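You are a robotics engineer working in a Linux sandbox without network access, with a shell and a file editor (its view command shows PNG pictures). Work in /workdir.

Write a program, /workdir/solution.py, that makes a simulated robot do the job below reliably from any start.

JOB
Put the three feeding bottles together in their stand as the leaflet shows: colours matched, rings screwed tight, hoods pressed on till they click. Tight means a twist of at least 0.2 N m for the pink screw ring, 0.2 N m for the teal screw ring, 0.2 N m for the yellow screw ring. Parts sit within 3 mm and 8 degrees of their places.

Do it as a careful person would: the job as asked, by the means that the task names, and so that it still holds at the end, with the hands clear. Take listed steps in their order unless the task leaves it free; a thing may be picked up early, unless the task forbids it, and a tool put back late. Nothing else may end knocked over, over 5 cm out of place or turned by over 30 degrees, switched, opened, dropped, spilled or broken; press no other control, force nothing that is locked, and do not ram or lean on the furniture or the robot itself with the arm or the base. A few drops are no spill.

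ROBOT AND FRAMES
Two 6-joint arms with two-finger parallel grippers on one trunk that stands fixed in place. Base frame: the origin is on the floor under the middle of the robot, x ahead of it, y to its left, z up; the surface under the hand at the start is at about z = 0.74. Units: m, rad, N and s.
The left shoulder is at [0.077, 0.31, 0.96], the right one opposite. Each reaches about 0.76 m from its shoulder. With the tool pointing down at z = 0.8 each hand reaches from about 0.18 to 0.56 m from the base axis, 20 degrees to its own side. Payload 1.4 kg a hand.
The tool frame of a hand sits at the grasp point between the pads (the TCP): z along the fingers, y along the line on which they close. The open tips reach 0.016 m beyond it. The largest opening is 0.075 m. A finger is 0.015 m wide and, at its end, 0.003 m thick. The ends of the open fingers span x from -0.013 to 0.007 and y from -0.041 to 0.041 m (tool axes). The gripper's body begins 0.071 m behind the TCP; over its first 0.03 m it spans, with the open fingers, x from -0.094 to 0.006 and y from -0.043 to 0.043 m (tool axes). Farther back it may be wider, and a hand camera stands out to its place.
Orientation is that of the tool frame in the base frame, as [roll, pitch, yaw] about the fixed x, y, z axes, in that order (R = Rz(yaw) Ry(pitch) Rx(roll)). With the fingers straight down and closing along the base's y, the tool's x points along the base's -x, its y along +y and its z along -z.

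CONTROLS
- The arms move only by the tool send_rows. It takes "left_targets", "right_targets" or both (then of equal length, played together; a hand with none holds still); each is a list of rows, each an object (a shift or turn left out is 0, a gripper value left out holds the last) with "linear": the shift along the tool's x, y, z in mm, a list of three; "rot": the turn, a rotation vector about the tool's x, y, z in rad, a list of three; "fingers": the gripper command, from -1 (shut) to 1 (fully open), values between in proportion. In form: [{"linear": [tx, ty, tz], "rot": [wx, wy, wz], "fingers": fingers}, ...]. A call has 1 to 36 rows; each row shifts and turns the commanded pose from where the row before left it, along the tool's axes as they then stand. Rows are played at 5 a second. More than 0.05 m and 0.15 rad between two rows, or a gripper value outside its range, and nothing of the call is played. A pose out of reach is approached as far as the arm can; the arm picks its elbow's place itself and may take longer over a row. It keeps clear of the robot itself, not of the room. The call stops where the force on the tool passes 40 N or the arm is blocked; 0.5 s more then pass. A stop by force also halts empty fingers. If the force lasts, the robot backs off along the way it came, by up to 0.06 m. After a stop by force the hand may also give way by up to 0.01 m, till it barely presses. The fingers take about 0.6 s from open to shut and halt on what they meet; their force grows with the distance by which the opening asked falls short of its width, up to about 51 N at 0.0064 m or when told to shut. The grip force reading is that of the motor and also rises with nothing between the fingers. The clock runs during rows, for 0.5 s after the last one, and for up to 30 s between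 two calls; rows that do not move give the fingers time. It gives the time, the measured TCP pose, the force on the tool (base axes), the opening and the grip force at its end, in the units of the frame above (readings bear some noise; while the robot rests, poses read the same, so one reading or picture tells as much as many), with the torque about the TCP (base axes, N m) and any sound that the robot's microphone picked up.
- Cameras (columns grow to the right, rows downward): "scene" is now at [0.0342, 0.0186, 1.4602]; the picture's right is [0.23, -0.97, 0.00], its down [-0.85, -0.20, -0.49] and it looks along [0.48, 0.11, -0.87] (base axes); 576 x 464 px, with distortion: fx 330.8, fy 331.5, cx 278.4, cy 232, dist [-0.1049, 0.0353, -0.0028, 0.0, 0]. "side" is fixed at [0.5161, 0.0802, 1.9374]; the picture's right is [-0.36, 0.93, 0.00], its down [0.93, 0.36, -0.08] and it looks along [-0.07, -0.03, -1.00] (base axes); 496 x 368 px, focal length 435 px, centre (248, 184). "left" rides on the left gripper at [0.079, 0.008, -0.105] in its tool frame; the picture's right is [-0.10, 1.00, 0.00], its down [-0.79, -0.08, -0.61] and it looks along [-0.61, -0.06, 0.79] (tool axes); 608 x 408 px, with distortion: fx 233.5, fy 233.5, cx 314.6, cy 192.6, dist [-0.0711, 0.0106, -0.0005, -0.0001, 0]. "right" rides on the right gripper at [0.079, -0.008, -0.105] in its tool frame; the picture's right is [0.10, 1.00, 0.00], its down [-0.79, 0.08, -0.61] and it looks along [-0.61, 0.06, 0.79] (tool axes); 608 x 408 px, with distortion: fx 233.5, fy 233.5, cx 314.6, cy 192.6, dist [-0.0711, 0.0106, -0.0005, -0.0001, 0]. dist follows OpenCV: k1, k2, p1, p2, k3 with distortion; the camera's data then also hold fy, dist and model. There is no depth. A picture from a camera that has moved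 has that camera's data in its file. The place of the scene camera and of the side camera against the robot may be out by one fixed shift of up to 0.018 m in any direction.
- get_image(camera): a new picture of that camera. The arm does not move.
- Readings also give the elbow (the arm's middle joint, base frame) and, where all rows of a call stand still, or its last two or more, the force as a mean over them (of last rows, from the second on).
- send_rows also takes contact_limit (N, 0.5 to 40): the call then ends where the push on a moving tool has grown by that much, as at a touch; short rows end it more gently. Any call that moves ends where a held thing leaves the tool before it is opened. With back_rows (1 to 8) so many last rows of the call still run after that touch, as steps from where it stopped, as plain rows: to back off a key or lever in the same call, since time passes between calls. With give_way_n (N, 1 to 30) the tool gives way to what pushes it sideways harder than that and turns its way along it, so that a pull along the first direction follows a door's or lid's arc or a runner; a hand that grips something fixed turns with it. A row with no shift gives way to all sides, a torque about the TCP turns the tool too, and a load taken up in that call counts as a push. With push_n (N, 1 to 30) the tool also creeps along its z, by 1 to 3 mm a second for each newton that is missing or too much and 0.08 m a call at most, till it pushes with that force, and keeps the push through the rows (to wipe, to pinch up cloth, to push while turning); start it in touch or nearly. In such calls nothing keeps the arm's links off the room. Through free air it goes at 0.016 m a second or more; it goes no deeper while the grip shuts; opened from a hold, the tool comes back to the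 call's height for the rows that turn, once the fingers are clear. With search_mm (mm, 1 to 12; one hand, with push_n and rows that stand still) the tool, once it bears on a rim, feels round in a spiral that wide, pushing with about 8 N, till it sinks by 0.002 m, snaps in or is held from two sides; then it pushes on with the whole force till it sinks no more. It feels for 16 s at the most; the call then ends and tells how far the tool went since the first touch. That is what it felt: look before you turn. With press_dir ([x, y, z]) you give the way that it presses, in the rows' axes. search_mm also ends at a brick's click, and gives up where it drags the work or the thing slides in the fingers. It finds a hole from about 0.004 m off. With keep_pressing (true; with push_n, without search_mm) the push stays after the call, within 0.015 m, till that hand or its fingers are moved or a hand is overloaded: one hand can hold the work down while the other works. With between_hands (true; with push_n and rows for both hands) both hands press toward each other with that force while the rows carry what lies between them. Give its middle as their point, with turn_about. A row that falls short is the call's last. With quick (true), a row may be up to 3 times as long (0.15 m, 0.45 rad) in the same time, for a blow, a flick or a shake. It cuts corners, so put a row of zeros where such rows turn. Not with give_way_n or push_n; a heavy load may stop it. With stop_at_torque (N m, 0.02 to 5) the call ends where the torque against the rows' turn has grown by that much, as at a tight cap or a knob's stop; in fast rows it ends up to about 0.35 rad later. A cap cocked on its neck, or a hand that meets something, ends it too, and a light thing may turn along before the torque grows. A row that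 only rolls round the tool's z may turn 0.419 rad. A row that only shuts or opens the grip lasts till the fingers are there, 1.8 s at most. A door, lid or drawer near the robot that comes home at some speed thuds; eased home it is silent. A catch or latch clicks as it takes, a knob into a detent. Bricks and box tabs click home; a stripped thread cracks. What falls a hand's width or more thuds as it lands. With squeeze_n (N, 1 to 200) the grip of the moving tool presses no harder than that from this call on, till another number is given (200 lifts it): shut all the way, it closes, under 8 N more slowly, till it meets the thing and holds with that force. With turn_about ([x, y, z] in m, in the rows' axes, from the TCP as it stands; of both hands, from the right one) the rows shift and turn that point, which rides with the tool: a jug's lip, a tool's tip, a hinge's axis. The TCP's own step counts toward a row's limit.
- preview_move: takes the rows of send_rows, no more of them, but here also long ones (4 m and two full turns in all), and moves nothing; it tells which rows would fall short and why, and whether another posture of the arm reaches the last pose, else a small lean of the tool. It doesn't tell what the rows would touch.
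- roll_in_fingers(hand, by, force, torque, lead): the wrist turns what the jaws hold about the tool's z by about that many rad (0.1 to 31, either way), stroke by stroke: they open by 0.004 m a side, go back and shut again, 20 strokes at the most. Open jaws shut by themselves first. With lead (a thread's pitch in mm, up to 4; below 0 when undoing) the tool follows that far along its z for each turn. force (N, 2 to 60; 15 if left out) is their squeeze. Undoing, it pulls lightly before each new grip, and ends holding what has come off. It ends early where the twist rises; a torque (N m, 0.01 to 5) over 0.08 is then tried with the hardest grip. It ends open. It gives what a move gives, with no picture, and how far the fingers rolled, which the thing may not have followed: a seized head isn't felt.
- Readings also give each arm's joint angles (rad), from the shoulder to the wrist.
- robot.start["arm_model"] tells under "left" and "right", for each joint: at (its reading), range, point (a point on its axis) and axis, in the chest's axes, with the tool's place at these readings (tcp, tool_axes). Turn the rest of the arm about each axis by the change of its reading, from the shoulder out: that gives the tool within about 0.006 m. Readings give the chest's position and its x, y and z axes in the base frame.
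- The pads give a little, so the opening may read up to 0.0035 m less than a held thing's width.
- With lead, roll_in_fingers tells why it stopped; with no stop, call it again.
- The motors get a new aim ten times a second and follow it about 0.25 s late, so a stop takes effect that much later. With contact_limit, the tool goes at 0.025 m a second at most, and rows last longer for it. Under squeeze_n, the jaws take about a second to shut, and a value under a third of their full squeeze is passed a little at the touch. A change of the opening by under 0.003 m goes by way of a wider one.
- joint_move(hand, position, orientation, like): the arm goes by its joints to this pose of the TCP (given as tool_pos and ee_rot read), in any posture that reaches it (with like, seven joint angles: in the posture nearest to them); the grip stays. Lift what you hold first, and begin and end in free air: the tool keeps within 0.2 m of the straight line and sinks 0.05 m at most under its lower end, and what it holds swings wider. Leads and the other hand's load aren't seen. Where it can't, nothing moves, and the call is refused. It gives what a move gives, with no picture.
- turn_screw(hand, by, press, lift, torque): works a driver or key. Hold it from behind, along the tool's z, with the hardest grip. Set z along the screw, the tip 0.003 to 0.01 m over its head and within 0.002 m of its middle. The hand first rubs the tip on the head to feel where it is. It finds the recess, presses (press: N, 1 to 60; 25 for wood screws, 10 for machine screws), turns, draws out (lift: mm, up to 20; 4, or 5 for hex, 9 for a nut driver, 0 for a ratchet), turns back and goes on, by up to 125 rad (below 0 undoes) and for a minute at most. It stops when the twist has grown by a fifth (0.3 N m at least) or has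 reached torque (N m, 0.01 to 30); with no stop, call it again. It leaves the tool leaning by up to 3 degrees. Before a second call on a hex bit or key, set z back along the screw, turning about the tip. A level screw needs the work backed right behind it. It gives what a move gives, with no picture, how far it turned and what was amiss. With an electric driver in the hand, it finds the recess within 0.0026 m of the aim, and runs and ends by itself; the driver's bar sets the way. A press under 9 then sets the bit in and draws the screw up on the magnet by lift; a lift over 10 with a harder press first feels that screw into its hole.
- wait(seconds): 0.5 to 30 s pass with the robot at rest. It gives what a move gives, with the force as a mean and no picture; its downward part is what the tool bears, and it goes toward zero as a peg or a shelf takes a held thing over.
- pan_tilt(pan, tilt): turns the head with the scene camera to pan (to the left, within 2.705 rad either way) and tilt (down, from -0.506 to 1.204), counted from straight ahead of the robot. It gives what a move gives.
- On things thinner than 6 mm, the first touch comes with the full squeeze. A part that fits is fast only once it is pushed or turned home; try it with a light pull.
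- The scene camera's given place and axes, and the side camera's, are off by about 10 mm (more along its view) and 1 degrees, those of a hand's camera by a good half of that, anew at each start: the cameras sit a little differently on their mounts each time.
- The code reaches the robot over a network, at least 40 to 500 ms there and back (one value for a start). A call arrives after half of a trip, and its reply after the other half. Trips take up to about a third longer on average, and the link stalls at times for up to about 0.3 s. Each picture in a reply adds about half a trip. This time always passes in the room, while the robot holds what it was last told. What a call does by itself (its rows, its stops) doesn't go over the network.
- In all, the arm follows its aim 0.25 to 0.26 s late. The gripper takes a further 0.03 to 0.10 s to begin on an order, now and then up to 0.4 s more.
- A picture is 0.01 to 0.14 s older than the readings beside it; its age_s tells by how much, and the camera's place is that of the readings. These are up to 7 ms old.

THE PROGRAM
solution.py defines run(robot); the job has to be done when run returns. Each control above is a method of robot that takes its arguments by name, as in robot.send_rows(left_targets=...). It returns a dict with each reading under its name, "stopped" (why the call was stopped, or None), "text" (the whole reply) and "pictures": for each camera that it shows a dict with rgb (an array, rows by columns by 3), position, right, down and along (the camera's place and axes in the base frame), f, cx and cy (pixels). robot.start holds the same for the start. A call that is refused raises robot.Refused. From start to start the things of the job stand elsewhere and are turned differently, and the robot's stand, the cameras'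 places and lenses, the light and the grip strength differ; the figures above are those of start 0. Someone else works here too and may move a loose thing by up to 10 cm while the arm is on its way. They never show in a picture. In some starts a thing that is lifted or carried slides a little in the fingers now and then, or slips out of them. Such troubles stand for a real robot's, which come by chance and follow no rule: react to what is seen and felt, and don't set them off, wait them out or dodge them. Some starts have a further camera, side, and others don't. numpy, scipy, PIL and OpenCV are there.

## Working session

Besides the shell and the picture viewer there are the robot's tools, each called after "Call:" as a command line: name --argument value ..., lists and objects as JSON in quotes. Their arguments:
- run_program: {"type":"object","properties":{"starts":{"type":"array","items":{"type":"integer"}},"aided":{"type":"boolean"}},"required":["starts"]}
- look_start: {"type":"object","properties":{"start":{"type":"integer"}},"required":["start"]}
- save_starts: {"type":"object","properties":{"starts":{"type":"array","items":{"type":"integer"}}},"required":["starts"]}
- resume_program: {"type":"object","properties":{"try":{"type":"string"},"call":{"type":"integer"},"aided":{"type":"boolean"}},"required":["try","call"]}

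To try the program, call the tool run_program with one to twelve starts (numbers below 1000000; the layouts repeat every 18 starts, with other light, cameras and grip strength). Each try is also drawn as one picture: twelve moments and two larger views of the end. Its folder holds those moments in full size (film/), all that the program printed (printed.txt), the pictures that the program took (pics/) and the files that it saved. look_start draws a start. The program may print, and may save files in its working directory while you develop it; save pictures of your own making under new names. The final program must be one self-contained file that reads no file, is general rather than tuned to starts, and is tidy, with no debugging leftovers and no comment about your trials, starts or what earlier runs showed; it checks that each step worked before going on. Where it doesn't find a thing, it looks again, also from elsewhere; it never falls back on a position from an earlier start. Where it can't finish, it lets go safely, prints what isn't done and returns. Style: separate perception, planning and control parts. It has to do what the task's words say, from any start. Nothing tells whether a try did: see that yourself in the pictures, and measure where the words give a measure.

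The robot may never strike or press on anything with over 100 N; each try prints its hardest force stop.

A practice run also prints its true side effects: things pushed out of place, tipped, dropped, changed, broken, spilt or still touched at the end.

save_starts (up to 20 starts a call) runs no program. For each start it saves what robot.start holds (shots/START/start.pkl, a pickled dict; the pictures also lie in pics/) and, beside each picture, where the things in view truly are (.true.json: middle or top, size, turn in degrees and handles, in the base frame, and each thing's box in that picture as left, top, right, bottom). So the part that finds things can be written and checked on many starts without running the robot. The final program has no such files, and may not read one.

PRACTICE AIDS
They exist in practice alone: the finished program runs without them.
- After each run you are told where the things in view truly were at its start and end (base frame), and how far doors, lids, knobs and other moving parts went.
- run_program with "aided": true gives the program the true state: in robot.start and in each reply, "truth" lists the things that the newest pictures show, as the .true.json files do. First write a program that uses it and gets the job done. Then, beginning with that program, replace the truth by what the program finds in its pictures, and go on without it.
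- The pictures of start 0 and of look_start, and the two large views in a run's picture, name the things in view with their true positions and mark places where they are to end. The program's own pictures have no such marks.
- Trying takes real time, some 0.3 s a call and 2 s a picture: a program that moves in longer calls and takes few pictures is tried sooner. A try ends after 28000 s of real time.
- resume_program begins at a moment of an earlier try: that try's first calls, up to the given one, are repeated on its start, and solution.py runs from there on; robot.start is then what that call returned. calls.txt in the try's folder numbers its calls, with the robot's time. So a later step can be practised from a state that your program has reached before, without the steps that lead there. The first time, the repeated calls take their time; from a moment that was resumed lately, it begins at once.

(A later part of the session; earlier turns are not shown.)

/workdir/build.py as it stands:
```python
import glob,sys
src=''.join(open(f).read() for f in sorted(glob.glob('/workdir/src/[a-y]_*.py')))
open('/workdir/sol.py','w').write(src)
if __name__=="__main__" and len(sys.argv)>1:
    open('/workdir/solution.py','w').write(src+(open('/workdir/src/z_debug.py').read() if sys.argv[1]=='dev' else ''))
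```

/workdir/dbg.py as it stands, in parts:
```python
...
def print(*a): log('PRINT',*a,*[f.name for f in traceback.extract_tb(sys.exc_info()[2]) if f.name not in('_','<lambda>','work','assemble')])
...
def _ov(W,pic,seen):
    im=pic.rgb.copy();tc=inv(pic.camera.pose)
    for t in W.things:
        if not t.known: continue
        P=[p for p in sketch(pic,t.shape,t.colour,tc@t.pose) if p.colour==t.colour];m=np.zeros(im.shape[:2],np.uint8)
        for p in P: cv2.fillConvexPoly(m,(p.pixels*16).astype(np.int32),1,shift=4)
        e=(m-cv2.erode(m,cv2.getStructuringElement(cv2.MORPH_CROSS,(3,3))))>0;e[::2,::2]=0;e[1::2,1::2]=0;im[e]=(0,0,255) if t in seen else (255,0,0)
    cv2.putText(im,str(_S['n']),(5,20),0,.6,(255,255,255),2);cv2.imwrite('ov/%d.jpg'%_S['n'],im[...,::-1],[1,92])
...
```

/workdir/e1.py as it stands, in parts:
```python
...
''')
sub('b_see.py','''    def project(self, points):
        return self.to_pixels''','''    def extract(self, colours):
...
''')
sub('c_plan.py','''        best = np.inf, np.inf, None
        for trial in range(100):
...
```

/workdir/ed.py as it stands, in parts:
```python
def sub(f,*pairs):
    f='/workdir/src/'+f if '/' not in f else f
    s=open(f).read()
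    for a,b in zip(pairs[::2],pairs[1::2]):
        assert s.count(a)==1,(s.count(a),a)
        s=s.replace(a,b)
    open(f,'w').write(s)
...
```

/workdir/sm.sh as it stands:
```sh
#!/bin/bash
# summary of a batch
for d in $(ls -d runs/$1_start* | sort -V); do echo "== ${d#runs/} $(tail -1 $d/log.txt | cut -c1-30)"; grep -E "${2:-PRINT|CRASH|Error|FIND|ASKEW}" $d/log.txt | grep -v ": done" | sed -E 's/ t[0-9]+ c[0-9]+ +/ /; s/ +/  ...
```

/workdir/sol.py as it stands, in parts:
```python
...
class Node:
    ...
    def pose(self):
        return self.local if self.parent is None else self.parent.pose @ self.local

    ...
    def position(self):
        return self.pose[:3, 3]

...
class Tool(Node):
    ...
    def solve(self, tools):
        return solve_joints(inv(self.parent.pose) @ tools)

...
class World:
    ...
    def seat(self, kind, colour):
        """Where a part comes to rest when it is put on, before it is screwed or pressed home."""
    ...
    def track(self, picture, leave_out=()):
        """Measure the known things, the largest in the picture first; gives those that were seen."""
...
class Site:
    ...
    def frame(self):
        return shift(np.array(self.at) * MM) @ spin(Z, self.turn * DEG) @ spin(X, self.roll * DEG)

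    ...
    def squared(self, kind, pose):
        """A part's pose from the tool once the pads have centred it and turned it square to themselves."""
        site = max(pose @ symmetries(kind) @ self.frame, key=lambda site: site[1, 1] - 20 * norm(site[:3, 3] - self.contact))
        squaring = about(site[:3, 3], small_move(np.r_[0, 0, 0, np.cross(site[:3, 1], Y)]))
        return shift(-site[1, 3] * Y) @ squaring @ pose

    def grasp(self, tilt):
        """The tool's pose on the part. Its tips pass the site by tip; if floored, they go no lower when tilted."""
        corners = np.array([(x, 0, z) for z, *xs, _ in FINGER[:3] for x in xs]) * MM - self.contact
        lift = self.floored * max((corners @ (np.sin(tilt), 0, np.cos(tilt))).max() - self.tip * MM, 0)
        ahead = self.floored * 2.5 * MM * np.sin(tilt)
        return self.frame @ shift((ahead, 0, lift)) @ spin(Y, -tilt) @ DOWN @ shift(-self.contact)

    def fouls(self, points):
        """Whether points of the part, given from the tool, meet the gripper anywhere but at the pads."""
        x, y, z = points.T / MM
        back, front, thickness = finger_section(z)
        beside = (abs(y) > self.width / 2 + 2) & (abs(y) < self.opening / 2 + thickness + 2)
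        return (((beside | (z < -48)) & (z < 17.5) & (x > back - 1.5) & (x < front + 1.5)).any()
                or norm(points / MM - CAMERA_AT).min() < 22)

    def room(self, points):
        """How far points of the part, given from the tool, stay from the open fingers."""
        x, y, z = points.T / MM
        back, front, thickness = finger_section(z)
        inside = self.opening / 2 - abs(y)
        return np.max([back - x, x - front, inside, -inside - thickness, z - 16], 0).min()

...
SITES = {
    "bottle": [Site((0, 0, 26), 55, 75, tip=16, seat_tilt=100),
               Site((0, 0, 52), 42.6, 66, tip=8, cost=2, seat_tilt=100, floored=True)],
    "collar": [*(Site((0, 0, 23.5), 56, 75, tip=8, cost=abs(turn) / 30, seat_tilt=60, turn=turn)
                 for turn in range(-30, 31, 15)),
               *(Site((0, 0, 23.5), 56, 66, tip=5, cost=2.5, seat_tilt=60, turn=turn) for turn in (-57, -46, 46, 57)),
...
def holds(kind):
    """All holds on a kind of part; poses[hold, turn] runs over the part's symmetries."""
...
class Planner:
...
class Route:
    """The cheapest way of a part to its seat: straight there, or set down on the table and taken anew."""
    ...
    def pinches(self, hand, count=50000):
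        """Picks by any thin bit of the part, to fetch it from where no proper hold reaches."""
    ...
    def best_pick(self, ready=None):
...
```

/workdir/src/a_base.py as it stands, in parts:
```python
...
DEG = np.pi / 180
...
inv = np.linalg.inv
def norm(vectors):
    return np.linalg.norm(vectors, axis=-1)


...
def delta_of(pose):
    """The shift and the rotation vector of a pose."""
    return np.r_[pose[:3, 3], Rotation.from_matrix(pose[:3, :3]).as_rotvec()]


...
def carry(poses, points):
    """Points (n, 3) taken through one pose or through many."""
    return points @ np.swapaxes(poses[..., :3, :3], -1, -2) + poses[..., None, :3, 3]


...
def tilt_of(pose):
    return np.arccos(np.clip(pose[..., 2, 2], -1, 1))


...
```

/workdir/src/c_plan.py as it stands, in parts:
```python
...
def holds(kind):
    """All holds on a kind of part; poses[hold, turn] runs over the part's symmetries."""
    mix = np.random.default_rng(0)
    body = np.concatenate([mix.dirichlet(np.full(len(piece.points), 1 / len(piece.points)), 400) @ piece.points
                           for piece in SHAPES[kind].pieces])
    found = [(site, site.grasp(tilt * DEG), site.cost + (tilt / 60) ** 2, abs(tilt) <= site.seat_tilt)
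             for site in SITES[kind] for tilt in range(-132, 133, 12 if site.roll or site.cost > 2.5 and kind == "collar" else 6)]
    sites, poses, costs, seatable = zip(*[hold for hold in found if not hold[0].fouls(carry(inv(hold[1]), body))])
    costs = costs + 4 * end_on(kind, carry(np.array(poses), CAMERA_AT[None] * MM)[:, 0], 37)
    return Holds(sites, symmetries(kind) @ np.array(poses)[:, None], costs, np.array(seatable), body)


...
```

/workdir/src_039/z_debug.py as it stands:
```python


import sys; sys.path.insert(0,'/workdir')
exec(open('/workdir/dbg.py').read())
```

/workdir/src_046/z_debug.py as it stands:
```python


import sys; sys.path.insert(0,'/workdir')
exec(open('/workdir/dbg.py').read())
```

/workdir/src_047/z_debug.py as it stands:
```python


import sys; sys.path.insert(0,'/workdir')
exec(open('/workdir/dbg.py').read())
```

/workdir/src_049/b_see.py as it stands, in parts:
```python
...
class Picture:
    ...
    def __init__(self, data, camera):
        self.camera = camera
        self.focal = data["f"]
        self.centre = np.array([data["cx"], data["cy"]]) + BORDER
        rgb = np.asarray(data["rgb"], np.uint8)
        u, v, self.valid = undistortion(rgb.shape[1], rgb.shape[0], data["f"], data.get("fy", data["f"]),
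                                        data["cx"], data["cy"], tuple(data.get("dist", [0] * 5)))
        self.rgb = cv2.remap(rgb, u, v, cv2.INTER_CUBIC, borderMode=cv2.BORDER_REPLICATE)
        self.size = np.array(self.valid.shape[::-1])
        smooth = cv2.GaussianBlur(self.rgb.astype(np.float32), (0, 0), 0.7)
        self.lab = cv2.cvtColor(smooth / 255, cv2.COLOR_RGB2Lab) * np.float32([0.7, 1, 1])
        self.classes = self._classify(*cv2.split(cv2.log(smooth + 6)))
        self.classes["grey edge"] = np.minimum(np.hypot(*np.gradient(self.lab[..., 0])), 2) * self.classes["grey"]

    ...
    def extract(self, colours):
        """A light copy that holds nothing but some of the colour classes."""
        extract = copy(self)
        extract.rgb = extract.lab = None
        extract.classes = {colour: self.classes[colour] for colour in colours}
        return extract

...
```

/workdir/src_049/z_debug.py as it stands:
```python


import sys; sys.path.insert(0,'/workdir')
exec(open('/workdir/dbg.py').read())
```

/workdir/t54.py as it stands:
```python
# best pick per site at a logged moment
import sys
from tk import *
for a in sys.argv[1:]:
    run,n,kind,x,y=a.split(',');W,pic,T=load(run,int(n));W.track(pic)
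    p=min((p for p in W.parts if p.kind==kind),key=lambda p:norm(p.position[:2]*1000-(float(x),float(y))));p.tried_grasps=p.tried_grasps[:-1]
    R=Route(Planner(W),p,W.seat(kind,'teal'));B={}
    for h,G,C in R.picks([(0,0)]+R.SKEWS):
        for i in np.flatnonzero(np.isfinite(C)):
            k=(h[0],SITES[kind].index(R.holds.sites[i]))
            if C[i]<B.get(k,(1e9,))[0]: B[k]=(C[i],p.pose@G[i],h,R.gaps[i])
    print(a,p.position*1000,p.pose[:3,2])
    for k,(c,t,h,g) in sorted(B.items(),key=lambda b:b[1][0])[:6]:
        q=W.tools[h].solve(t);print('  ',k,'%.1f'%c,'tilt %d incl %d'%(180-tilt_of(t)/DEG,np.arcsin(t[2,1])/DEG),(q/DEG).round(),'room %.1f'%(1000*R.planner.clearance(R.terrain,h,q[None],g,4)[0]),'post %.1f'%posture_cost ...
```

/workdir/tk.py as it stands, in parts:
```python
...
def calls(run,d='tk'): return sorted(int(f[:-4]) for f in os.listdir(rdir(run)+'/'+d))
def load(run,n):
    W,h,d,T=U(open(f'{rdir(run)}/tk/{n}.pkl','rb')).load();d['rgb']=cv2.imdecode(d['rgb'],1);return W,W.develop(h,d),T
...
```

```bash
cd /workdir; python3 - <<'E'
from ed import *
sub('b_see.py','        self.rgb = cv2.remap(','        rgb = cv2.remap(','cv2.GaussianBlur(self.rgb.astype','cv2.GaussianBlur(rgb.astype','extract.rgb = extract.lab = None','extract.lab = None')
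sub('/workdir/dbg.py','im=pic.rgb.copy()','im=(cv2.cvtColor(pic.lab/np.float32([.7,1,1]),cv2.COLOR_Lab2RGB)*255).astype(np.uint8)')
E
grep -n "\.rgb" dbg.py dv.py tk.py | cut -c1-140; python3 build.py; for k in straw hood teat ring bottle; do python3 ps.py 039 $k; done | awk '{c=substr($8,2)+0; if (c>30) print}' | tail -30
```

```text
dv.py:20:    im=cv2.resize(pic.rgb,None,fx=sc,fy=sc,interpolation=cv2.INTER_CUBIC);tc=np.linalg.inv(pic.camera.pose)
dv.py:35:    im=cv2.resize(cv2.getRectSubPix(pic.rgb,size,tuple(map(float,u))),None,fx=sc,fy=sc,interpolation=cv2.INTER_CUBIC)
039_62 390 straw 812 -260 t77 s2 c34.1 tilt 51 incl 47 close
046_88 70 straw 710 -404 t80 s2 c71.0 tilt 48 incl -27 ok
049_117 352 straw 752 -202 t77 s2 c60.3 tilt 56 incl -36 ok
049_117 999 hood 788 -299 t0 s1 c43.1 tilt 60 incl -30 ok
```

```bash
cd /workdir; cat > t62.py <<'E'
import sys,time,resource
from tk import *
for a in sys.argv[1:]:
    run,n,kind,x,y=a.split(',');n=max(c for c in calls(run) if c<=int(n));W,pic,T=load(run,n);W.track(pic)
    p=min((p for p in W.parts if p.kind==kind),key=lambda p:norm(p.position[:2]*1000-(float(x),float(y))));p.tried_grasps=[]
    R=Route(Planner(W),p,W.seat(kind,'teal'));R.later=True;b=R.best_pick();R.later=False;t=time.time();c=R.best_pick()
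    print(a,p.position*1000,'regular %.0f'%b.cost,b.site and SITES[kind].index(b.site),'| chosen %.0f'%c.cost,c.site and (np.round(c.site.at),round(c.site.width),c.site.frame[:3,1]),'%.1fs'%(time.time()-t),resource.getrusage(0).ru_maxrss//1024)
    if c.site: print('   squared moves by',delta_of(inv(inv(c.grasp))@c.site.squared(kind,inv(c.grasp)))*1000)
E
grep -E "straw" runs/047_start106/log.txt | grep -E "pick |TASK" | cut -c1-140 | sed -n '1,14p'; python3 t62.py 046_88,70,straw,710,-404 049_117,352,straw,752,-202 049_117,999,hood,788,-299 049_116,200,collar,797,456 049_116,182,collar,797,456 039_62,390,straw,812,-260
```

```text
185 t395 c114 TASK blue straw [ 668.6 -440.   754.6] y-47 t79 true [ 671 -439  753] y-56 t76 -> pink MB 320
191 t437 c116  pick right blue straw [ 669.1 -440.2  754.4] y-50 t79 true [ 671 -439  753] y-56 t76 site 1 cost 8.6 tilt 29 incl 24 [-21.  6
198 t450 c116   MOVED vent straw [ 710 -403  753] t76 [ 707 -399  753] t76 assemble pick glide
212 t479 c137 TASK blue straw [633.6  24.4 753.5] y82 t76 true [634  26 753] y86 t76 -> yellow MB 320
217 t515 c148  pick right blue straw [632.9  23.7 753.5] y82 t77 true [634  26 753] y86 t76 site 5 cost 19.9 tilt 48 incl -20 [ 25.  75. -46
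228 t535 c148 PRINT The straw of the yellow bottle: the blue straw slipped out of the fingers pick glide follow send _check_load
237 t552 c168 TASK blue straw [ 706.  -400.3  754.2] y124 t78 true [ 707 -399  753] y-95 t76 -> teal MB 325
242 t585 c177  pick right blue straw [ 705.3 -399.5  754.2] y124 t78 true [ 707 -399  753] y-95 t76 site 6 cost 27.4 tilt 41 incl 24 [-10.  
252 t602 c178   MOVED vent straw [ 723 -402  753] t76 [ 786 -467  753] t76 assemble pick glide
253 t603 c178 PRINT The straw of the teal bottle: the blue straw slipped out of the fingers pick glide follow send _check_load
262 t621 c199 TASK blue straw [633.4  66.8 753.6] y120 t77 true [634  68 753] y-46 t76 -> teal MB 325
269 t666 c212  pick left blue straw [633.7  67.3 753.4] y120 t77 true [634  68 753] y-46 t76 site 9 cost 19.4 tilt 30 incl -29 [-14.  73. -4
286 t705 c219  pick left blue straw [406.8 101.9 753.9] y-29 t76 true [406 101 753] y179 t76 site 0 cost -0.9 tilt 28 incl 0 [-51.  49.   8.
303 t738 c223 TASK blue straw [ 783.5 -467.3  753.7] y157 t78 true [ 786 -467  753] y-159 t76 -> yellow MB 325
046_88,70,straw,710,-404 [ 709.5 -403.5  755. ] regular 60 10 | chosen 38 (array([1., 2., 2.]), 7, array([ 1.,  0., -0.])) 5.8s 210
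   squared moves by [ 0. -0.  0. -0. -0.  0.]
049_117,352,straw,752,-202 [ 751.8 -202.   753.7] regular 62 2 | chosen 62 (array([ 0,  0, 37]), 26, array([0., 1., 0.])) 3.8s 226
   squared moves by [-0.  0.  0.  0. -0.  0.]
049_117,999,hood,788,-299 [ 788.3 -299.3  765.5] regular 45 1 | chosen 45 (array([0, 0, 6]), 53, array([0., 1., 0.])) 0.4s 226
   squared moves by [   2.    -3.4    1.4 -440.1 -254.1    7.4]
049_116,200,collar,797,456 [798.6 456.3 755.6] regular inf None | chosen 58 (array([15., 24., 22.]), 10, array([-0.2,  0.3,  0.9])) 0.9s 226
   squared moves by [ 0. -0. -0. -0. -0. -0.]
049_116,182,collar,797,456 [789.8 445.  767.2] regular 26 19 | chosen 26 (array([50.,  0., 11.]), 8, array([ 0.5, -0.9,  0. ])) 0.0s 230
   squared moves by [ 0.  0. -0.  0. -0. -0.]
039_62,390,straw,812,-260 [ 811.9 -259.6  755. ] regular 106 2 | chosen 106 (array([ 0,  0, 37]), 26, array([0., 1., 0.])) 1.2s 248
   squared moves by [  10.4   11.     3.2  265.7 -265.7   49.5]
```

```bash
cd /workdir; python3 t54.py 046_88,70,straw,710,-404; cat > t63.py <<'E'
from tk import *
W,pic,T=load('046_88',70);W.track(pic)
p=min((p for p in W.parts if p.kind=='straw'),key=lambda p:norm(p.position[:2]*1000-(710,-404)));p.tried_grasps=[]
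R=Route(Planner(W),p,W.seat('straw','teal'));L=sorted(R.pinches('right'),key=lambda k:k.cost)
print(len(L),len(R.holds.body))
for k in L[:5]:
    t=p.pose@k.grasp;q=carry(inv(k.grasp),R.holds.body);print('%.0f'%k.cost,np.round(k.site.at),'z in part',k.grasp[:3,2],'x',k.grasp[:3,0],'tilt %d incl %d'%(180-tilt_of(t)/DEG,np.arcsin(t[2,1])/DEG),(W.tools['right'].solve(t)/DEG).round(),k.site.room(q),k.site.fouls(q))
print(sorted({(SITES['straw'].index(s),round(np.arccos(-P[0,2,2])/DEG*np.sign(P[0,0,2]))) for s,P in zip(R.holds.sites,R.holds.poses) if SITES['straw'].index(s) in(3,4)}))
E
python3 t63.py
```

```text
046_88,70,straw,710,-404 [ 709.5 -403.5  755. ] [0.9 0.4 0.2]
   ('r', 10) 26.9 tilt 52 incl 1 [ -4.  78. -47.  11. -20.  18.] room 6.0 post 0.3
   ('r', 3) 27.5 tilt 52 incl 1 [-16.  76. -44.  14.  31. -26.] room 6.0 post 0.2
   ('r', 11) 30.9 tilt 52 incl 1 [ -4.  78. -47.  11. -20.  18.] room 6.0 post 0.3
   ('r', 4) 41.6 tilt 45 incl 9 [-15.  78. -50.  23.  25. -13.] room 5.1 post 0.6
   ('r', 2) 44.6 tilt 48 incl -27 [ -4.  82. -57.  17.  -4. -35.] room 7.2 post 2.6
   ('r', 1) 44.8 tilt 48 incl 1 [-11.  80. -55.  19.  15. -11.] room 5.0 post 1.7
43 2400
43 [-1.  2.  0.] z in part [-0.1 -0.7  0.7] x [ 0.  -0.7 -0.7] tilt 51 incl 0 [-15.  72. -35.   8.  27. -24.] 9.215219274167655 False
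43 [-1. -1.  4.] z in part [ 0.  -0.8  0.6] x [ 0.  -0.6 -0.8] tilt 50 incl 3 [-16.  79. -50.  21.  31. -25.] 8.211927835951885 False
43 [ 1. -0.  7.] z in part [-0.  -0.7  0.7] x [ 0.  -0.7 -0.7] tilt 52 incl 3 [-16.  77. -45.  15.  31. -23.] 7.525048894163444 False
43 [ 2.  3. -2.] z in part [ 0.  -0.8  0.6] x [-0.  -0.6 -0.8] tilt 50 incl 1 [-16.  77. -46.  19.  33. -29.] 9.350123037478328 False
46 [-2.  2. -1.] z in part [-0.1 -0.8  0.6] x [ 0.2 -0.6 -0.8] tilt 47 incl 6 [-15.  77. -48.  20.  26. -17.] 7.4279699119379305 True
[(3, -132), (3, -126), (3, -120), (3, -114), (3, -108), (3, -102), (3, -96), (3, -90), (3, -84), (3, -78), (3, -72), (3, -66), (3, 96), (3, 102), (3, 108), (3, 114), (3, 120), (3, 126), (3, 132), (4, -132), (4, -126), (4, -120), (4, -114), (4, -108), (4, -102), (4, -96), (4, -90), (4, -84), (4, -78), (4, -72), (4, -66), (4, -60), (4, -54), (4, -48), (4, 78), (4, 84), (4, 90), (4, 96), (4, 102), (4, 108), (4, 114), (4, 120), (4, 126), (4, 132)]
```

```bash
cd /workdir; grep -n "until" dbg.py | cut -c1-260
```

```text
117:    if k==CFG.get('until') or _S['n']>_S['n0']+CFG.get('calls',9999) or os.path.exists('/workdir/STOP'): raise SystemExit
```

```bash
cd /workdir; echo '{"tries":8,"calls":400,"until":"straw"}' > cfg.json; python3 build.py dev
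```

```text
(no output)
```

Call:
run_program --starts '[116,98,80]' --aided true

```text
start 116: the program ran to its end; ended at 481 s after 225 calls; force stops 0; side effects: none; picture: runs/050_start116/film.png
truly, at the start (base frame, m): white bottle stand middle [0.549, 0.138, 0.754], turned -89.0 degrees; pink feeding bottle middle [0.53, 0.39, 0.806], turned -90.0 degrees; pink handle collar middle [0.643, 0.568, 0.769], turned -141.0 degrees; vent straw middle [0.721, -0.315, 0.753], turned 29.0 degrees; teat middle [0.405, 0.018, 0.76], turned 17.0 degrees; teal feeding bottle middle [0.436, 0.451, 0.806], turned 128.0 degrees; teal handle collar middle [0.789, 0.441, 0.767], turned 157.0 degrees; vent straw middle [0.681, -0.21, 0.756], turned 73.0 degrees; teat middle [0.338, -0.199, 0.76], turned -174.0 degrees; yellow feeding bottle middle [0.448, 0.27, 0.802], turned 164.0 degrees; yellow handle collar middle [0.53, 0.507, 0.775], turned -90.0 degrees; vent straw middle [0.602, -0.256, 0.757], turned -63.0 degrees; teat middle [0.492, -0.311, 0.764], turned -90.0 degrees; pink screw ring middle [0.412, -0.311, 0.754], turned -90.0 degrees; pink teat hood middle [0.409, -0.405, 0.766], turned -121.0 degrees; teal screw ring middle [0.404, 0.13, 0.75], turned 173.0 degrees
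truly, at the end (base frame, m): white bottle stand middle [0.549, 0.138, 0.754], turned -89.0 degrees; pink feeding bottle middle [0.55, 0.263, 0.808], turned -104.0 degrees; pink handle collar middle [0.55, 0.263, 0.825], turned 90.0 degrees; vent straw middle [0.721, -0.315, 0.753], turned 29.0 degrees; teat middle [0.405, 0.018, 0.76], turned 17.0 degrees; teal feeding bottle middle [0.553, 0.137, 0.808], turned 91.0 degrees; teal handle collar middle [0.553, 0.137, 0.825], turned 91.0 degrees; vent straw middle [0.681, -0.21, 0.756], turned 73.0 degrees; teat middle [0.338, -0.199, 0.76], turned -174.0 degrees; yellow feeding bottle middle [0.555, 0.013, 0.808], turned 131.0 degrees; yellow handle collar middle [0.555, 0.013, 0.825], turned 92.0 degrees; vent straw middle [0.602, -0.256, 0.757], turned -63.0 degrees; teat middle [0.492, -0.311, 0.764], turned -90.0 degrees; pink screw ring middle [0.412, -0.311, 0.754], turned -90.0 degrees; pink teat hood middle [0.409, -0.405, 0.766], turned -121.0 degrees; teal screw ring middle [0.404, 0.13, 0.75], turned 173.0 degrees

start 98: the program ran to its end; ended at 503 s after 248 calls; force stops 0; side effects: none; picture: runs/050_start98/film.png
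truly, at the start (base frame, m): white bottle stand middle [0.549, 0.138, 0.754], turned -89.0 degrees; pink feeding bottle middle [0.53, 0.39, 0.806], turned -90.0 degrees; pink handle collar middle [0.643, 0.568, 0.769], turned -141.0 degrees; vent straw middle [0.721, -0.315, 0.753], turned 29.0 degrees; teat middle [0.405, 0.018, 0.76], turned 17.0 degrees; teal feeding bottle middle [0.436, 0.451, 0.806], turned 128.0 degrees; teal handle collar middle [0.789, 0.441, 0.767], turned 157.0 degrees; vent straw middle [0.681, -0.21, 0.756], turned 73.0 degrees; teat middle [0.338, -0.199, 0.76], turned -174.0 degrees; yellow feeding bottle middle [0.448, 0.27, 0.802], turned 164.0 degrees; yellow handle collar middle [0.53, 0.507, 0.775], turned -90.0 degrees; vent straw middle [0.602, -0.256, 0.757], turned -63.0 degrees; teat middle [0.492, -0.311, 0.764], turned -90.0 degrees; pink screw ring middle [0.412, -0.311, 0.754], turned -90.0 degrees; pink teat hood middle [0.409, -0.405, 0.766], turned -121.0 degrees; teal screw ring middle [0.404, 0.13, 0.75], turned 173.0 degrees
truly, at the end (base frame, m): white bottle stand middle [0.549, 0.138, 0.754], turned -89.0 degrees; pink feeding bottle middle [0.55, 0.263, 0.808], turned -106.0 degrees; pink handle collar middle [0.55, 0.263, 0.825], turned -97.0 degrees; vent straw middle [0.721, -0.315, 0.753], turned 29.0 degrees; teat middle [0.405, 0.018, 0.76], turned 17.0 degrees; teal feeding bottle middle [0.552, 0.138, 0.808], turned 91.0 degrees; teal handle collar middle [0.552, 0.139, 0.825], turned 91.0 degrees; vent straw middle [0.681, -0.21, 0.756], turned 73.0 degrees; teat middle [0.338, -0.199, 0.76], turned -174.0 degrees; yellow feeding bottle middle [0.554, 0.013, 0.808], turned 134.0 degrees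; yellow handle collar middle [0.554, 0.013, 0.825], turned 92.0 degrees; vent straw middle [0.602, -0.256, 0.757], turned -63.0 degrees; teat middle [0.492, -0.311, 0.764], turned -90.0 degrees; pink screw ring middle [0.412, -0.311, 0.754], turned -90.0 degrees; pink teat hood middle [0.409, -0.405, 0.766], turned -121.0 degrees; teal screw ring middle [0.404, 0.13, 0.75], turned 173.0 degrees

start 80: the program ran to its end; ended at 533 s after 263 calls; force stops 0; side effects: none; picture: runs/050_start80/film.png
truly, at the start (base frame, m): white bottle stand middle [0.549, 0.138, 0.754], turned -89.0 degrees; pink feeding bottle middle [0.53, 0.39, 0.806], turned -90.0 degrees; pink handle collar middle [0.643, 0.568, 0.769], turned -141.0 degrees; vent straw middle [0.721, -0.315, 0.753], turned 29.0 degrees; teat middle [0.405, 0.018, 0.76], turned 17.0 degrees; teal feeding bottle middle [0.436, 0.451, 0.806], turned 128.0 degrees; teal handle collar middle [0.789, 0.441, 0.767], turned 157.0 degrees; vent straw middle [0.681, -0.21, 0.756], turned 73.0 degrees; teat middle [0.338, -0.199, 0.76], turned -174.0 degrees; yellow feeding bottle middle [0.448, 0.27, 0.802], turned 164.0 degrees; yellow handle collar middle [0.53, 0.507, 0.775], turned -90.0 degrees; vent straw middle [0.602, -0.256, 0.757], turned -63.0 degrees; teat middle [0.492, -0.311, 0.764], turned -90.0 degrees; pink screw ring middle [0.412, -0.311, 0.754], turned -90.0 degrees; pink teat hood middle [0.409, -0.405, 0.766], turned -121.0 degrees; teal screw ring middle [0.404, 0.13, 0.75], turned 173.0 degrees
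truly, at the end (base frame, m): white bottle stand middle [0.549, 0.138, 0.754], turned -89.0 degrees; pink feeding bottle middle [0.551, 0.262, 0.808], turned -118.0 degrees; pink handle collar middle [0.551, 0.263, 0.825], turned 88.0 degrees; vent straw middle [0.721, -0.315, 0.753], turned 29.0 degrees; teat middle [0.405, 0.018, 0.76], turned 17.0 degrees; teal feeding bottle middle [0.553, 0.138, 0.808], turned 91.0 degrees; teal handle collar middle [0.553, 0.138, 0.825], turned 92.0 degrees; vent straw middle [0.681, -0.21, 0.756], turned 73.0 degrees; teat middle [0.338, -0.199, 0.76], turned -174.0 degrees; yellow feeding bottle middle [0.556, 0.013, 0.808], turned 134.0 degrees; yellow handle collar middle [0.555, 0.014, 0.825], turned 90.0 degrees; vent straw middle [0.602, -0.256, 0.757], turned -63.0 degrees; teat middle [0.492, -0.311, 0.764], turned -90.0 degrees; pink screw ring middle [0.412, -0.311, 0.754], turned -90.0 degrees; pink teat hood middle [0.409, -0.405, 0.766], turned -121.0 degrees; teal screw ring middle [0.404, 0.13, 0.75], turned 173.0 degrees
```

```bash
cd /workdir; ./sm.sh 050 "PRINT|pick .*teal collar|relay|MOVED teal handle|CRASH|Error" 170 14
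```

```text
== 050_start80 263 t533 c77 END
58 relay [513.5 654.2 766. ]
65 relay done yellow hood [514.9 654.9 766. ] y45 t0 -
195 pick left teal collar [796. 433.2 765.7] y155 t1 true [789 441 767] y157 t0 site 10 cost 38.6 tilt 55 incl 11 [11. 80. -53. 9. 2. 13.]
203 MOVED teal handle collar [789 441 767] t0 [791 443 767] t11 close_on grip set_fingers
205 relay [406.5 234.9 766.5]
206 MOVED teal handle collar [791 438 792] t11 [380 225 797] t22 hover go travel
208 MOVED teal handle collar [380 225 797] t22 [380 228 772] t22 set_down settle glide
210 MOVED teal handle collar [380 228 772] t22 [381 227 765] t22 assemble set_down glide
211 MOVED teal handle collar [381 227 765] t22 [370 222 755] t61 let_go open set_fingers
212 relay done teal collar [404.7 234.5 766.5] y135 t0 true [370 222 755] y113 t61
219 pick left teal collar [373.6 217.7 753.9] y112 t60 true [370 222 755] y113 t61 site 38 cost 14.1 tilt 29 incl 29 [-31. 21. 45. 5. 23. 41.]
227 relay [406.5 234.9 755.2]
234 relay done teal collar [406.2 235.2 755.2] y180 t60 true [402 237 755] y-178 t61
239 pick left teal collar [405.3 232.7 754.3] y-178 t60 true [402 237 755] y-178 t61 site 8 cost 3.3 tilt 31 incl -28 [11. 28. 45. -3. -25. -63.]
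== 050_start98 248 t502 c80 END
55 relay [477.8 654.2 766. ]
62 relay done yellow hood [478.6 654.9 766. ] y59 t0 -
170 relay [418.4 210.9 755.2]
177 relay done pink collar [422.2 212.1 755.2] y-45 t60 true [419 222 755] y135 t61
204 pick left teal collar [795.5 429.8 767. ] y155 t1 true [789 441 767] y157 t0 site 19 cost 25.0 tilt 60 incl 0 [15. 76. -40. -5. -10. 6.]
211 MOVED teal handle collar [789 441 767] t0 [789 443 767] t10 close_on grip set_fingers
213 relay [418.4 210.9 755.2]
219 relay done teal collar [418.9 210.5 755.2] y180 t60 true [416 219 755] y-179 t61
224 pick left teal collar [418.9 209.8 754.9] y-179 t60 true [416 219 755] y-179 t61 site 8 cost 3.2 tilt 31 incl -29 [7. 30. 43. -3. -24. -66.]
248 Not done: straw of the pink bottle, straw of the teal bottle, straw of the yellow bottle, teat of the pink bottle, teat of the teal bottle, teat of the yellow bottle,
== 050_start116 225 t481 c77 END
53 relay [501.6 666.1 766. ]
59 relay done yellow hood [502.8 666.6 766. ] y45 t0 -
180 pick left teal collar [790.4 445.6 767. ] y156 t1 true [789 441 767] y157 t0 site 19 cost 23.9 tilt 60 incl 0 [15. 76. -39. -5. -9. 6.]
188 MOVED teal handle collar [789 441 767] t0 [790 443 767] t7 close_on grip set_fingers
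190 relay [406.5 246.8 759.9]
196 MOVED teal handle collar [411 244 761] t45 [411 245 755] t61 let_go open set_fingers
197 relay done teal collar [411. 246.3 759.9] y135 t45 true [411 245 755] y138 t61
202 pick left teal collar [412.1 246.7 753.3] y137 t60 true [411 245 755] y138 t61 site 8 cost 8.5 tilt 30 incl -29 [10. 42. 15. 30. -30. -18.]
210 MOVED teal handle collar [411 245 755] t61 [410 241 756] t60 close_on grip set_fingers
225 Not done: straw of the pink bottle, straw of the teal bottle, straw of the yellow bottle, teat of the pink bottle, teat of the teal bottle, teat of the yellow bottle,
```

```bash
cd /workdir; python3 - <<'E'
from ed import *
sub('c_plan.py','''             for site in SITES[kind] for tilt in range(-132, 133, 12 if site.roll or site.cost > 2.5 and kind == "collar" else 6)]''','''             for site in SITES[kind]
             for tilt in range(-132, 133, 12 if site.roll or kind == "collar" and site.opening < 30 else 6)]''')
E
python3 build.py; python3 t54.py 050_80,$(ls runs/050_start80/tk | sed 's/.pkl//' | sort -n | awk '$1<195' | tail -1),collar,790,444; echo '{"tries":8,"calls":1700}' > cfg.json; python3 build.py final; python3 -m pyflakes solution.py 2>&1 | head; awk '{ if (length($0)>130) n++; if (length($0)>m) m=length($0)} END {print n, m}' solution.py; grep -n "open(\|pickle\|truth\|/workdir" solution.py | grep -v "arm.open\|def open"; cp -r src src_051; sed -n 1,330p src/b_see.py
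```

```text
050_80,192,collar,790,444 [795.6 433.  765.7] [-0. -0.  1.]
   ('l', 10) 27.6 tilt 55 incl 11 [ 11.  80. -52.   8.   2.  13.] room 19.0 post 1.0
   ('l', 19) 33.9 tilt 61 incl 22 [ 10.  75. -36.  -9.   5.  24.] room 4.5 post 0.0
   ('l', 20) 63.8 tilt 62 incl 27 [ 20.  87. -63.  16. -42.  61.] room 4.0 post 7.7
python3.13: No module named pyflakes
3 136
# ======================================================================================
# Perception: pictures
# ======================================================================================

BORDER = 30


@lru_cache(None)
def undistortion(width, height, fx, fy, cx, cy, distortion):
    lens = np.array([[fx, 0, cx], [0, fy, cy], [0, 0, 1]])
    ideal = np.array([[fx, 0, cx + BORDER], [0, fx, cy + BORDER], [0, 0, 1]])
    u, v = cv2.initUndistortRectifyMap(lens, np.array(distortion, float), None, ideal,
                                       (width + 2 * BORDER, height + 2 * BORDER), cv2.CV_32FC1)
    return u, v, (u >= 0) & (u <= width - 1) & (v >= 0) & (v <= height - 1)


def sample(image, pixels, order=cv2.INTER_LINEAR):
    return cv2.remap(image, pixels.astype(np.float32), None, order)


def pick_pixels(image, pixels):
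    index = np.clip(np.round(pixels).astype(int), 0, np.array(image.shape[1::-1]) - 1)
    return image[index[..., 1], index[..., 0]]


def grow(mask, pixels):
    return cv2.dilate(mask.view(np.uint8), np.ones((2 * pixels + 1,) * 2, np.uint8)).view(bool)


def unblurred(strength, low, high):
    """Membership by the strength of a colour, without the fringe that bleeds out of a strong patch."""
    peak = cv2.dilate(strength, np.ones((7, 7), np.uint8))
    return ramp(strength, low, high) * ramp(strength / np.maximum(peak, low), 0.3, 0.55)


class Picture:
    """An undistorted picture with a map from 0 to 1 for each colour class."""

    def __init__(self, data, camera):
        self.camera = camera
        self.focal = data["f"]
        self.centre = np.array([data["cx"], data["cy"]]) + BORDER
        rgb = np.asarray(data["rgb"], np.uint8)
        u, v, self.valid = undistortion(rgb.shape[1], rgb.shape[0], data["f"], data.get("fy", data["f"]),
                                        data["cx"], data["cy"], tuple(data.get("dist", [0] * 5)))
        rgb = cv2.remap(rgb, u, v, cv2.INTER_CUBIC, borderMode=cv2.BORDER_REPLICATE)
        self.size = np.array(self.valid.shape[::-1])
        smooth = cv2.GaussianBlur(rgb.astype(np.float32), (0, 0), 0.7)
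        self.lab = cv2.cvtColor(smooth / 255, cv2.COLOR_RGB2Lab) * np.float32([0.7, 1, 1])
        self.classes = self._classify(*cv2.split(cv2.log(smooth + 6)))
        self.classes["grey edge"] = np.minimum(np.hypot(*np.gradient(self.lab[..., 0])), 2) * self.classes["grey"]

    def _classify(self, red, green, blue):
        """Colours are judged against the wood of the table, which takes out cast and exposure."""
        a, b = red - green, green - blue
        spots = np.stack(np.meshgrid(np.arange(0.3, 0.9, 0.015), np.arange(-0.4, 0.7, 0.015), [TABLE]), -1)
        pixels = self.project(spots.reshape(-1, 3))
        found = np.stack([pick_pixels(channel, pixels) for channel in (a, b, green)], 1)
        wood = (pick_pixels(self.valid, pixels) & (abs(found[:, 0] - 0.19) < 0.13) & (found[:, 2] > 4.5)
                & (abs(found[:, 0] + found[:, 1] - 0.52) < 0.22))
        if self.camera.picture is not None:
            wood &= abs(found[:, 1] - self.camera.wood[1]) < 0.07
        if wood.sum() > 150:
            self.camera.wood = np.median(found[wood], 0).tolist()
        wood_a, wood_b, wood_light = self.camera.wood
        a, b, light = a - wood_a + 0.165, b - wood_b + 0.28, green - wood_light
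        off_wood = b - 1.7 * a
        tone = a + b + 0.45 * light
        plain = ramp(abs(off_wood), 0.2, 0.1)
        cool = ramp(0.35 * a - b - 0.24 * light, -0.045, 0.0)
        return {
            "pink": unblurred(-off_wood, 0.1, 0.25),
            "teal": unblurred(off_wood, 0.1, 0.22) * ramp(a, 0.03, -0.05) * (1 - cool),
            "yellow": unblurred(off_wood - 0.3 * np.maximum(a - 0.2, 0), 0.04, 0.14) * ramp(a, -0.01, 0.04),
            "blue": ramp(a + 0.3 * b + 0.13 * light, 0.0, -0.08) * ramp(off_wood, 0.02, 0.08) * cool,
            "white": plain * ramp(tone, 0.0, 0.08) * ramp(tone, 0.33, 0.23) * ramp(light, -0.65, -0.35),
            "grey": plain * ramp(tone, 0.16, 0.02),
            "dark": (ramp(green - float(np.median(green[:260:8, ::8])), -0.17, -0.43)
                     * ramp(cv2.dilate(cv2.blur(green, (5, 5)), np.ones((31, 31), np.uint8)) - green, 0.1, 0.25)),
            "wood": plain * ramp(tone, 0.31, 0.38) * ramp(a + b, 0.75, 0.65) * ramp(light, -0.6, -0.45),
        }

    def extract(self, colours):
        """A light copy that holds nothing but some of the colour classes."""
        extract = copy(self)
        extract.lab = None
        extract.classes = {colour: self.classes[colour] for colour in colours}
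        return extract

    def project(self, points):
        return self.to_pixels(carry(inv(self.camera.pose), points))

    def to_pixels(self, seen):
        return self.centre + self.focal * seen[..., :2] / np.maximum(seen[..., 2:], 0.005)

    def on_level(self, pixel, height):
        """Where the ray through a pixel comes down to a height; None if it does not."""
        eye = self.camera.pose
        ray = eye[:3, :3] @ np.r_[(pixel - self.centre) / self.focal, 1]
        return eye[:3, 3] + ray * (height - eye[2, 3]) / ray[2] if ray[2] < -0.15 * norm(ray) else None


Patch = namedtuple("Patch", "depth colour sharp pixels points")


def sketch(picture, shape, colour, seen_pose):
    """The convex patches that a shape covers in a picture, for a pose given from the camera."""
    seen = carry(seen_pose, shape.points)
    pixels, depths = picture.to_pixels(seen).astype(np.float32), norm(seen)
    means = np.add.reduceat(seen, shape.starts[:-1]) / np.diff(shape.starts)[:, None]
    patches = []
    for piece, start, end, depth in zip(shape.pieces, shape.starts, shape.starts[1:], norm(means)):
        ahead = start + np.flatnonzero(seen[start:end, 2] > 0.015)
        if len(ahead) > 2:
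            hull = ahead[cv2.convexHull(pixels[ahead], returnPoints=False)[:, 0]]
            patches.append(Patch(float(depths.max() if piece.flat else depth), piece.colour or colour, piece.sharp,
                                 pixels[hull], shape.points[hull]))
    return patches


class Window:
    """A rectangle of a picture in which patches are painted from far to near."""

    def __init__(self, picture, patches, margin):
        pixels = np.concatenate([patch.pixels for patch in patches])
        self.low = np.clip(pixels.min(0).astype(int), 0, picture.size - 1) - margin
        self.high = np.clip(pixels.max(0).astype(int), 0, picture.size - 1) + margin + 2

    def cut(self, image):
        out = np.zeros((self.high - self.low)[::-1], image.dtype)
        (left, top), (right, bottom) = np.maximum(self.low, 0), np.minimum(self.high, image.shape[::-1])
        out[top - self.low[1]:bottom - self.low[1], left - self.low[0]:right - self.low[0]] = image[top:bottom, left:right]
        return out

    def depth(self, patches):
        out = np.full((self.high - self.low)[::-1], np.inf, np.float32)
        for patch in sorted(patches, key=lambda patch: -patch.depth):
            cv2.fillConvexPoly(out, ((patch.pixels - self.low) * 16).astype(np.int32), patch.depth, shift=4)
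        return out

    def mask(self, patches):
        return np.isfinite(self.depth(patches))


# ======================================================================================
# Perception: one Kalman filter over a tree of uncertain poses
# ======================================================================================

class Filter:
    def __init__(self):
        self.nodes = []
        self.covariance = np.zeros((0, 0))

    def add(self, node, size):
        self.nodes.append(node)
        self.covariance = np.pad(self.covariance, (0, size))
        return slice(len(self.covariance) - size, len(self.covariance))

    def update(self, jacobian, information, pull):
        """Take in a measurement of jacobian @ error, given in information form."""
        cross = self.covariance @ jacobian.T
        gain = cross @ inv(np.eye(len(pull)) + information @ jacobian @ cross)
        covariance = self.covariance - gain @ information @ cross.T
        self.covariance = (covariance + covariance.T) / 2
        correction = gain @ pull
        for node in self.nodes:
            node.nudge(correction[node.slot])


class Node:
    """A pose relative to a parent; its error is a small move in its own axes."""

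    def __init__(self, belief, size=6):
        self.belief = belief
        self.slot = belief.add(self, size)
        self.parent = None
        self.local = np.eye(4)

    @property
    def pose(self):
        return self.local if self.parent is None else self.parent.pose @ self.local

    @property
    def position(self):
        return self.pose[:3, 3]

    def place(self, parent, local, *spreads):
        """Start afresh at a pose."""
        self.parent, self.local = parent, local
        self.belief.covariance[self.slot] = self.belief.covariance[:, self.slot] = 0
        self.loosen(self.spread(*spreads))

    def spread(self, mm, degrees, pivot=None):
        """A covariance from spreads along and about the parent's axes; turns are about the origin or a pivot."""
        axes = adjoint(inv(self.local) @ shift(self.local[:3, 3] if pivot is None else pivot))
        return axes @ np.diag(np.r_[np.ones(3) * mm * MM, np.ones(3) * degrees * DEG] ** 2) @ axes.T

    def loosen(self, covariance):
        self.belief.covariance[self.slot, self.slot] += covariance

    def change_axes(self, change):
        """Move the pose by a known change in its own axes."""
        carried, covariance = adjoint(inv(change)), self.belief.covariance
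        covariance[self.slot] = carried @ covariance[self.slot]
        covariance[:, self.slot] = covariance[:, self.slot] @ carried.T
        self.local = self.local @ change

    def nudge(self, delta):
        self.local = self.local @ small_move(delta)

    def own_motion(self):
        return adjoint(self.pose)

    def motion(self):
        """How the errors of the whole filter move this pose in the base frame."""
        out = np.zeros((6, len(self.belief.covariance))) if self.parent is None else self.parent.motion()
        out[:, self.slot] = self.own_motion()
        return out


class Camera(Node):
    def __init__(self, belief):
        super().__init__(belief)
        self.wood = (0.165, 0.28, 5.1)
        self.picture = None


class Tool(Node):
    """Where a hand truly is: the joint readings plus offsets, sag and an error that drifts with posture."""

    OFFSET_SPREAD = np.array([12, 12, 15, 30, 35, 25]) * 1e-3
    DRIFT_SPREAD = np.array([1.5, 1.5, 2, 3, 3, 3]) * 1e-3
    SAG = np.array([0, 0.8, 0, 8.5, 13, 0]) * 1e-3
    BACKLASH = np.array([2.8, 0.9, 0.3, 0.3, 1.1, 0.8]) * 1e-3

    def __init__(self, belief, hand):
        super().__init__(belief, 12)
        self.parent = Node(belief)
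        self.parent.place(None, shift(ARM_BASE[hand]) @ spin(Y, -DEG), 4, (0.4, 0.5, 0))
        self.loosen(np.diag(np.r_[self.OFFSET_SPREAD, self.DRIFT_SPREAD] ** 2))
        self.offset, self.drift, self.reading, self.bend, self.side = np.zeros((5, 6))

    @property
    def joints(self):
        return self.reading + self.bend + self.offset + self.drift

    def follow(self, reading):
        """Take a new joint reading; the drifting error fades with the way gone."""
        step = reading - self.reading
        kept = np.exp(-norm(step) / 1.5)
        drift = slice(self.slot.start + 6, self.slot.stop)
        self.belief.covariance[drift] *= kept
        self.belief.covariance[:, drift] *= kept
        self.belief.covariance[drift, drift] += (1 - kept**2) * np.diag(self.DRIFT_SPREAD**2)
        self.side = np.clip(self.side + step / 0.004, -1, 1)
        self.reading, self.drift = reading, self.drift * kept
        self.bend = self.SAG * gravity_torques(reading) - self.BACKLASH * self.side
        self.nudge(np.zeros(12))

    def reading_for(self, joints, side=0):
        plain = joints - self.offset - self.drift
        return plain - self.SAG * gravity_torques(plain) + self.BACKLASH * side

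    def solve(self, tools):
        return solve_joints(inv(self.parent.pose) @ tools)

    def frames(self, joints):
        return self.parent.pose @ link_frames(joints)

    def nudge(self, delta):
        self.offset, self.drift = self.offset + delta[:6], self.drift + delta[6:]
        self.local = link_frames(self.joints)[-1]

    def own_motion(self):
        origins, axes = joint_lines(self.frames(self.joints))
        return np.tile(np.c_[np.cross(origins, axes), axes].T, 2)


class Thing(Node):
    def __init__(self, belief, kind, colour):
        super().__init__(belief)
        self.kind, self.colour, self.shape = kind, colour, SHAPES.get(kind)
        self.known = self.may_have_fallen = self.refuted = False
        self.misses = self.times_seen = 0
        self.sightings, self.tried_grasps = [], []

    def __str__(self):
        return f"{self.colour} {self.kind}"

    def spread(self, *spreads):
        """A round part's turn about its own axis cannot be seen and is left alone."""
        free = np.r_[np.ones(5), self.kind == "collar" or self.kind not in STEPS]
        return super().spread(*spreads) * np.outer(free, free)

    def place(self, parent, local, *spreads):
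        super().place(parent, local, *spreads)
        self.known, self.refuted, self.misses, self.sightings = True, False, 0, []

    @property
    def lost(self):
        return self.misses > 0 or self.times_seen < 2

    @property
    def leeway(self):
        """How far from its last place the thing may turn up."""
        return np.inf if self.misses > 3 or self.times_seen < 2 else max(0.13 * self.lost, 2 * self.shape.radius)

    def lose(self):
        """The thing has fallen, and may be anywhere."""
        self.place(None, self.pose, 0, 0)
        self.known, self.may_have_fallen, self.times_seen = False, True, 0

    def rides_on(self, other):
        return self.parent is other or isinstance(self.parent, Thing) and self.parent.rides_on(other)


# ======================================================================================
# Perception: fitting one thing to one picture
# ======================================================================================

def best_shift(picture, own, others, reach, spread=np.inf):
    """Slide patches over the colour classes: the best shift, the pixels explained, and their share."""
    window = Window(picture, own, reach + 3)
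    own_depth, other_depth = window.depth(own), window.depth(others)
    inside = np.isfinite(own_depth)
    open_view = window.cut(picture.valid) & (other_depth > np.median([patch.depth for patch in own]))
    core = (slice(reach, -reach),) * 2
    score = 0
    for colour in sorted({patch.colour for patch in own}):
        taken = grow(window.mask([patch for patch in others if patch.colour == colour]), 1)
```

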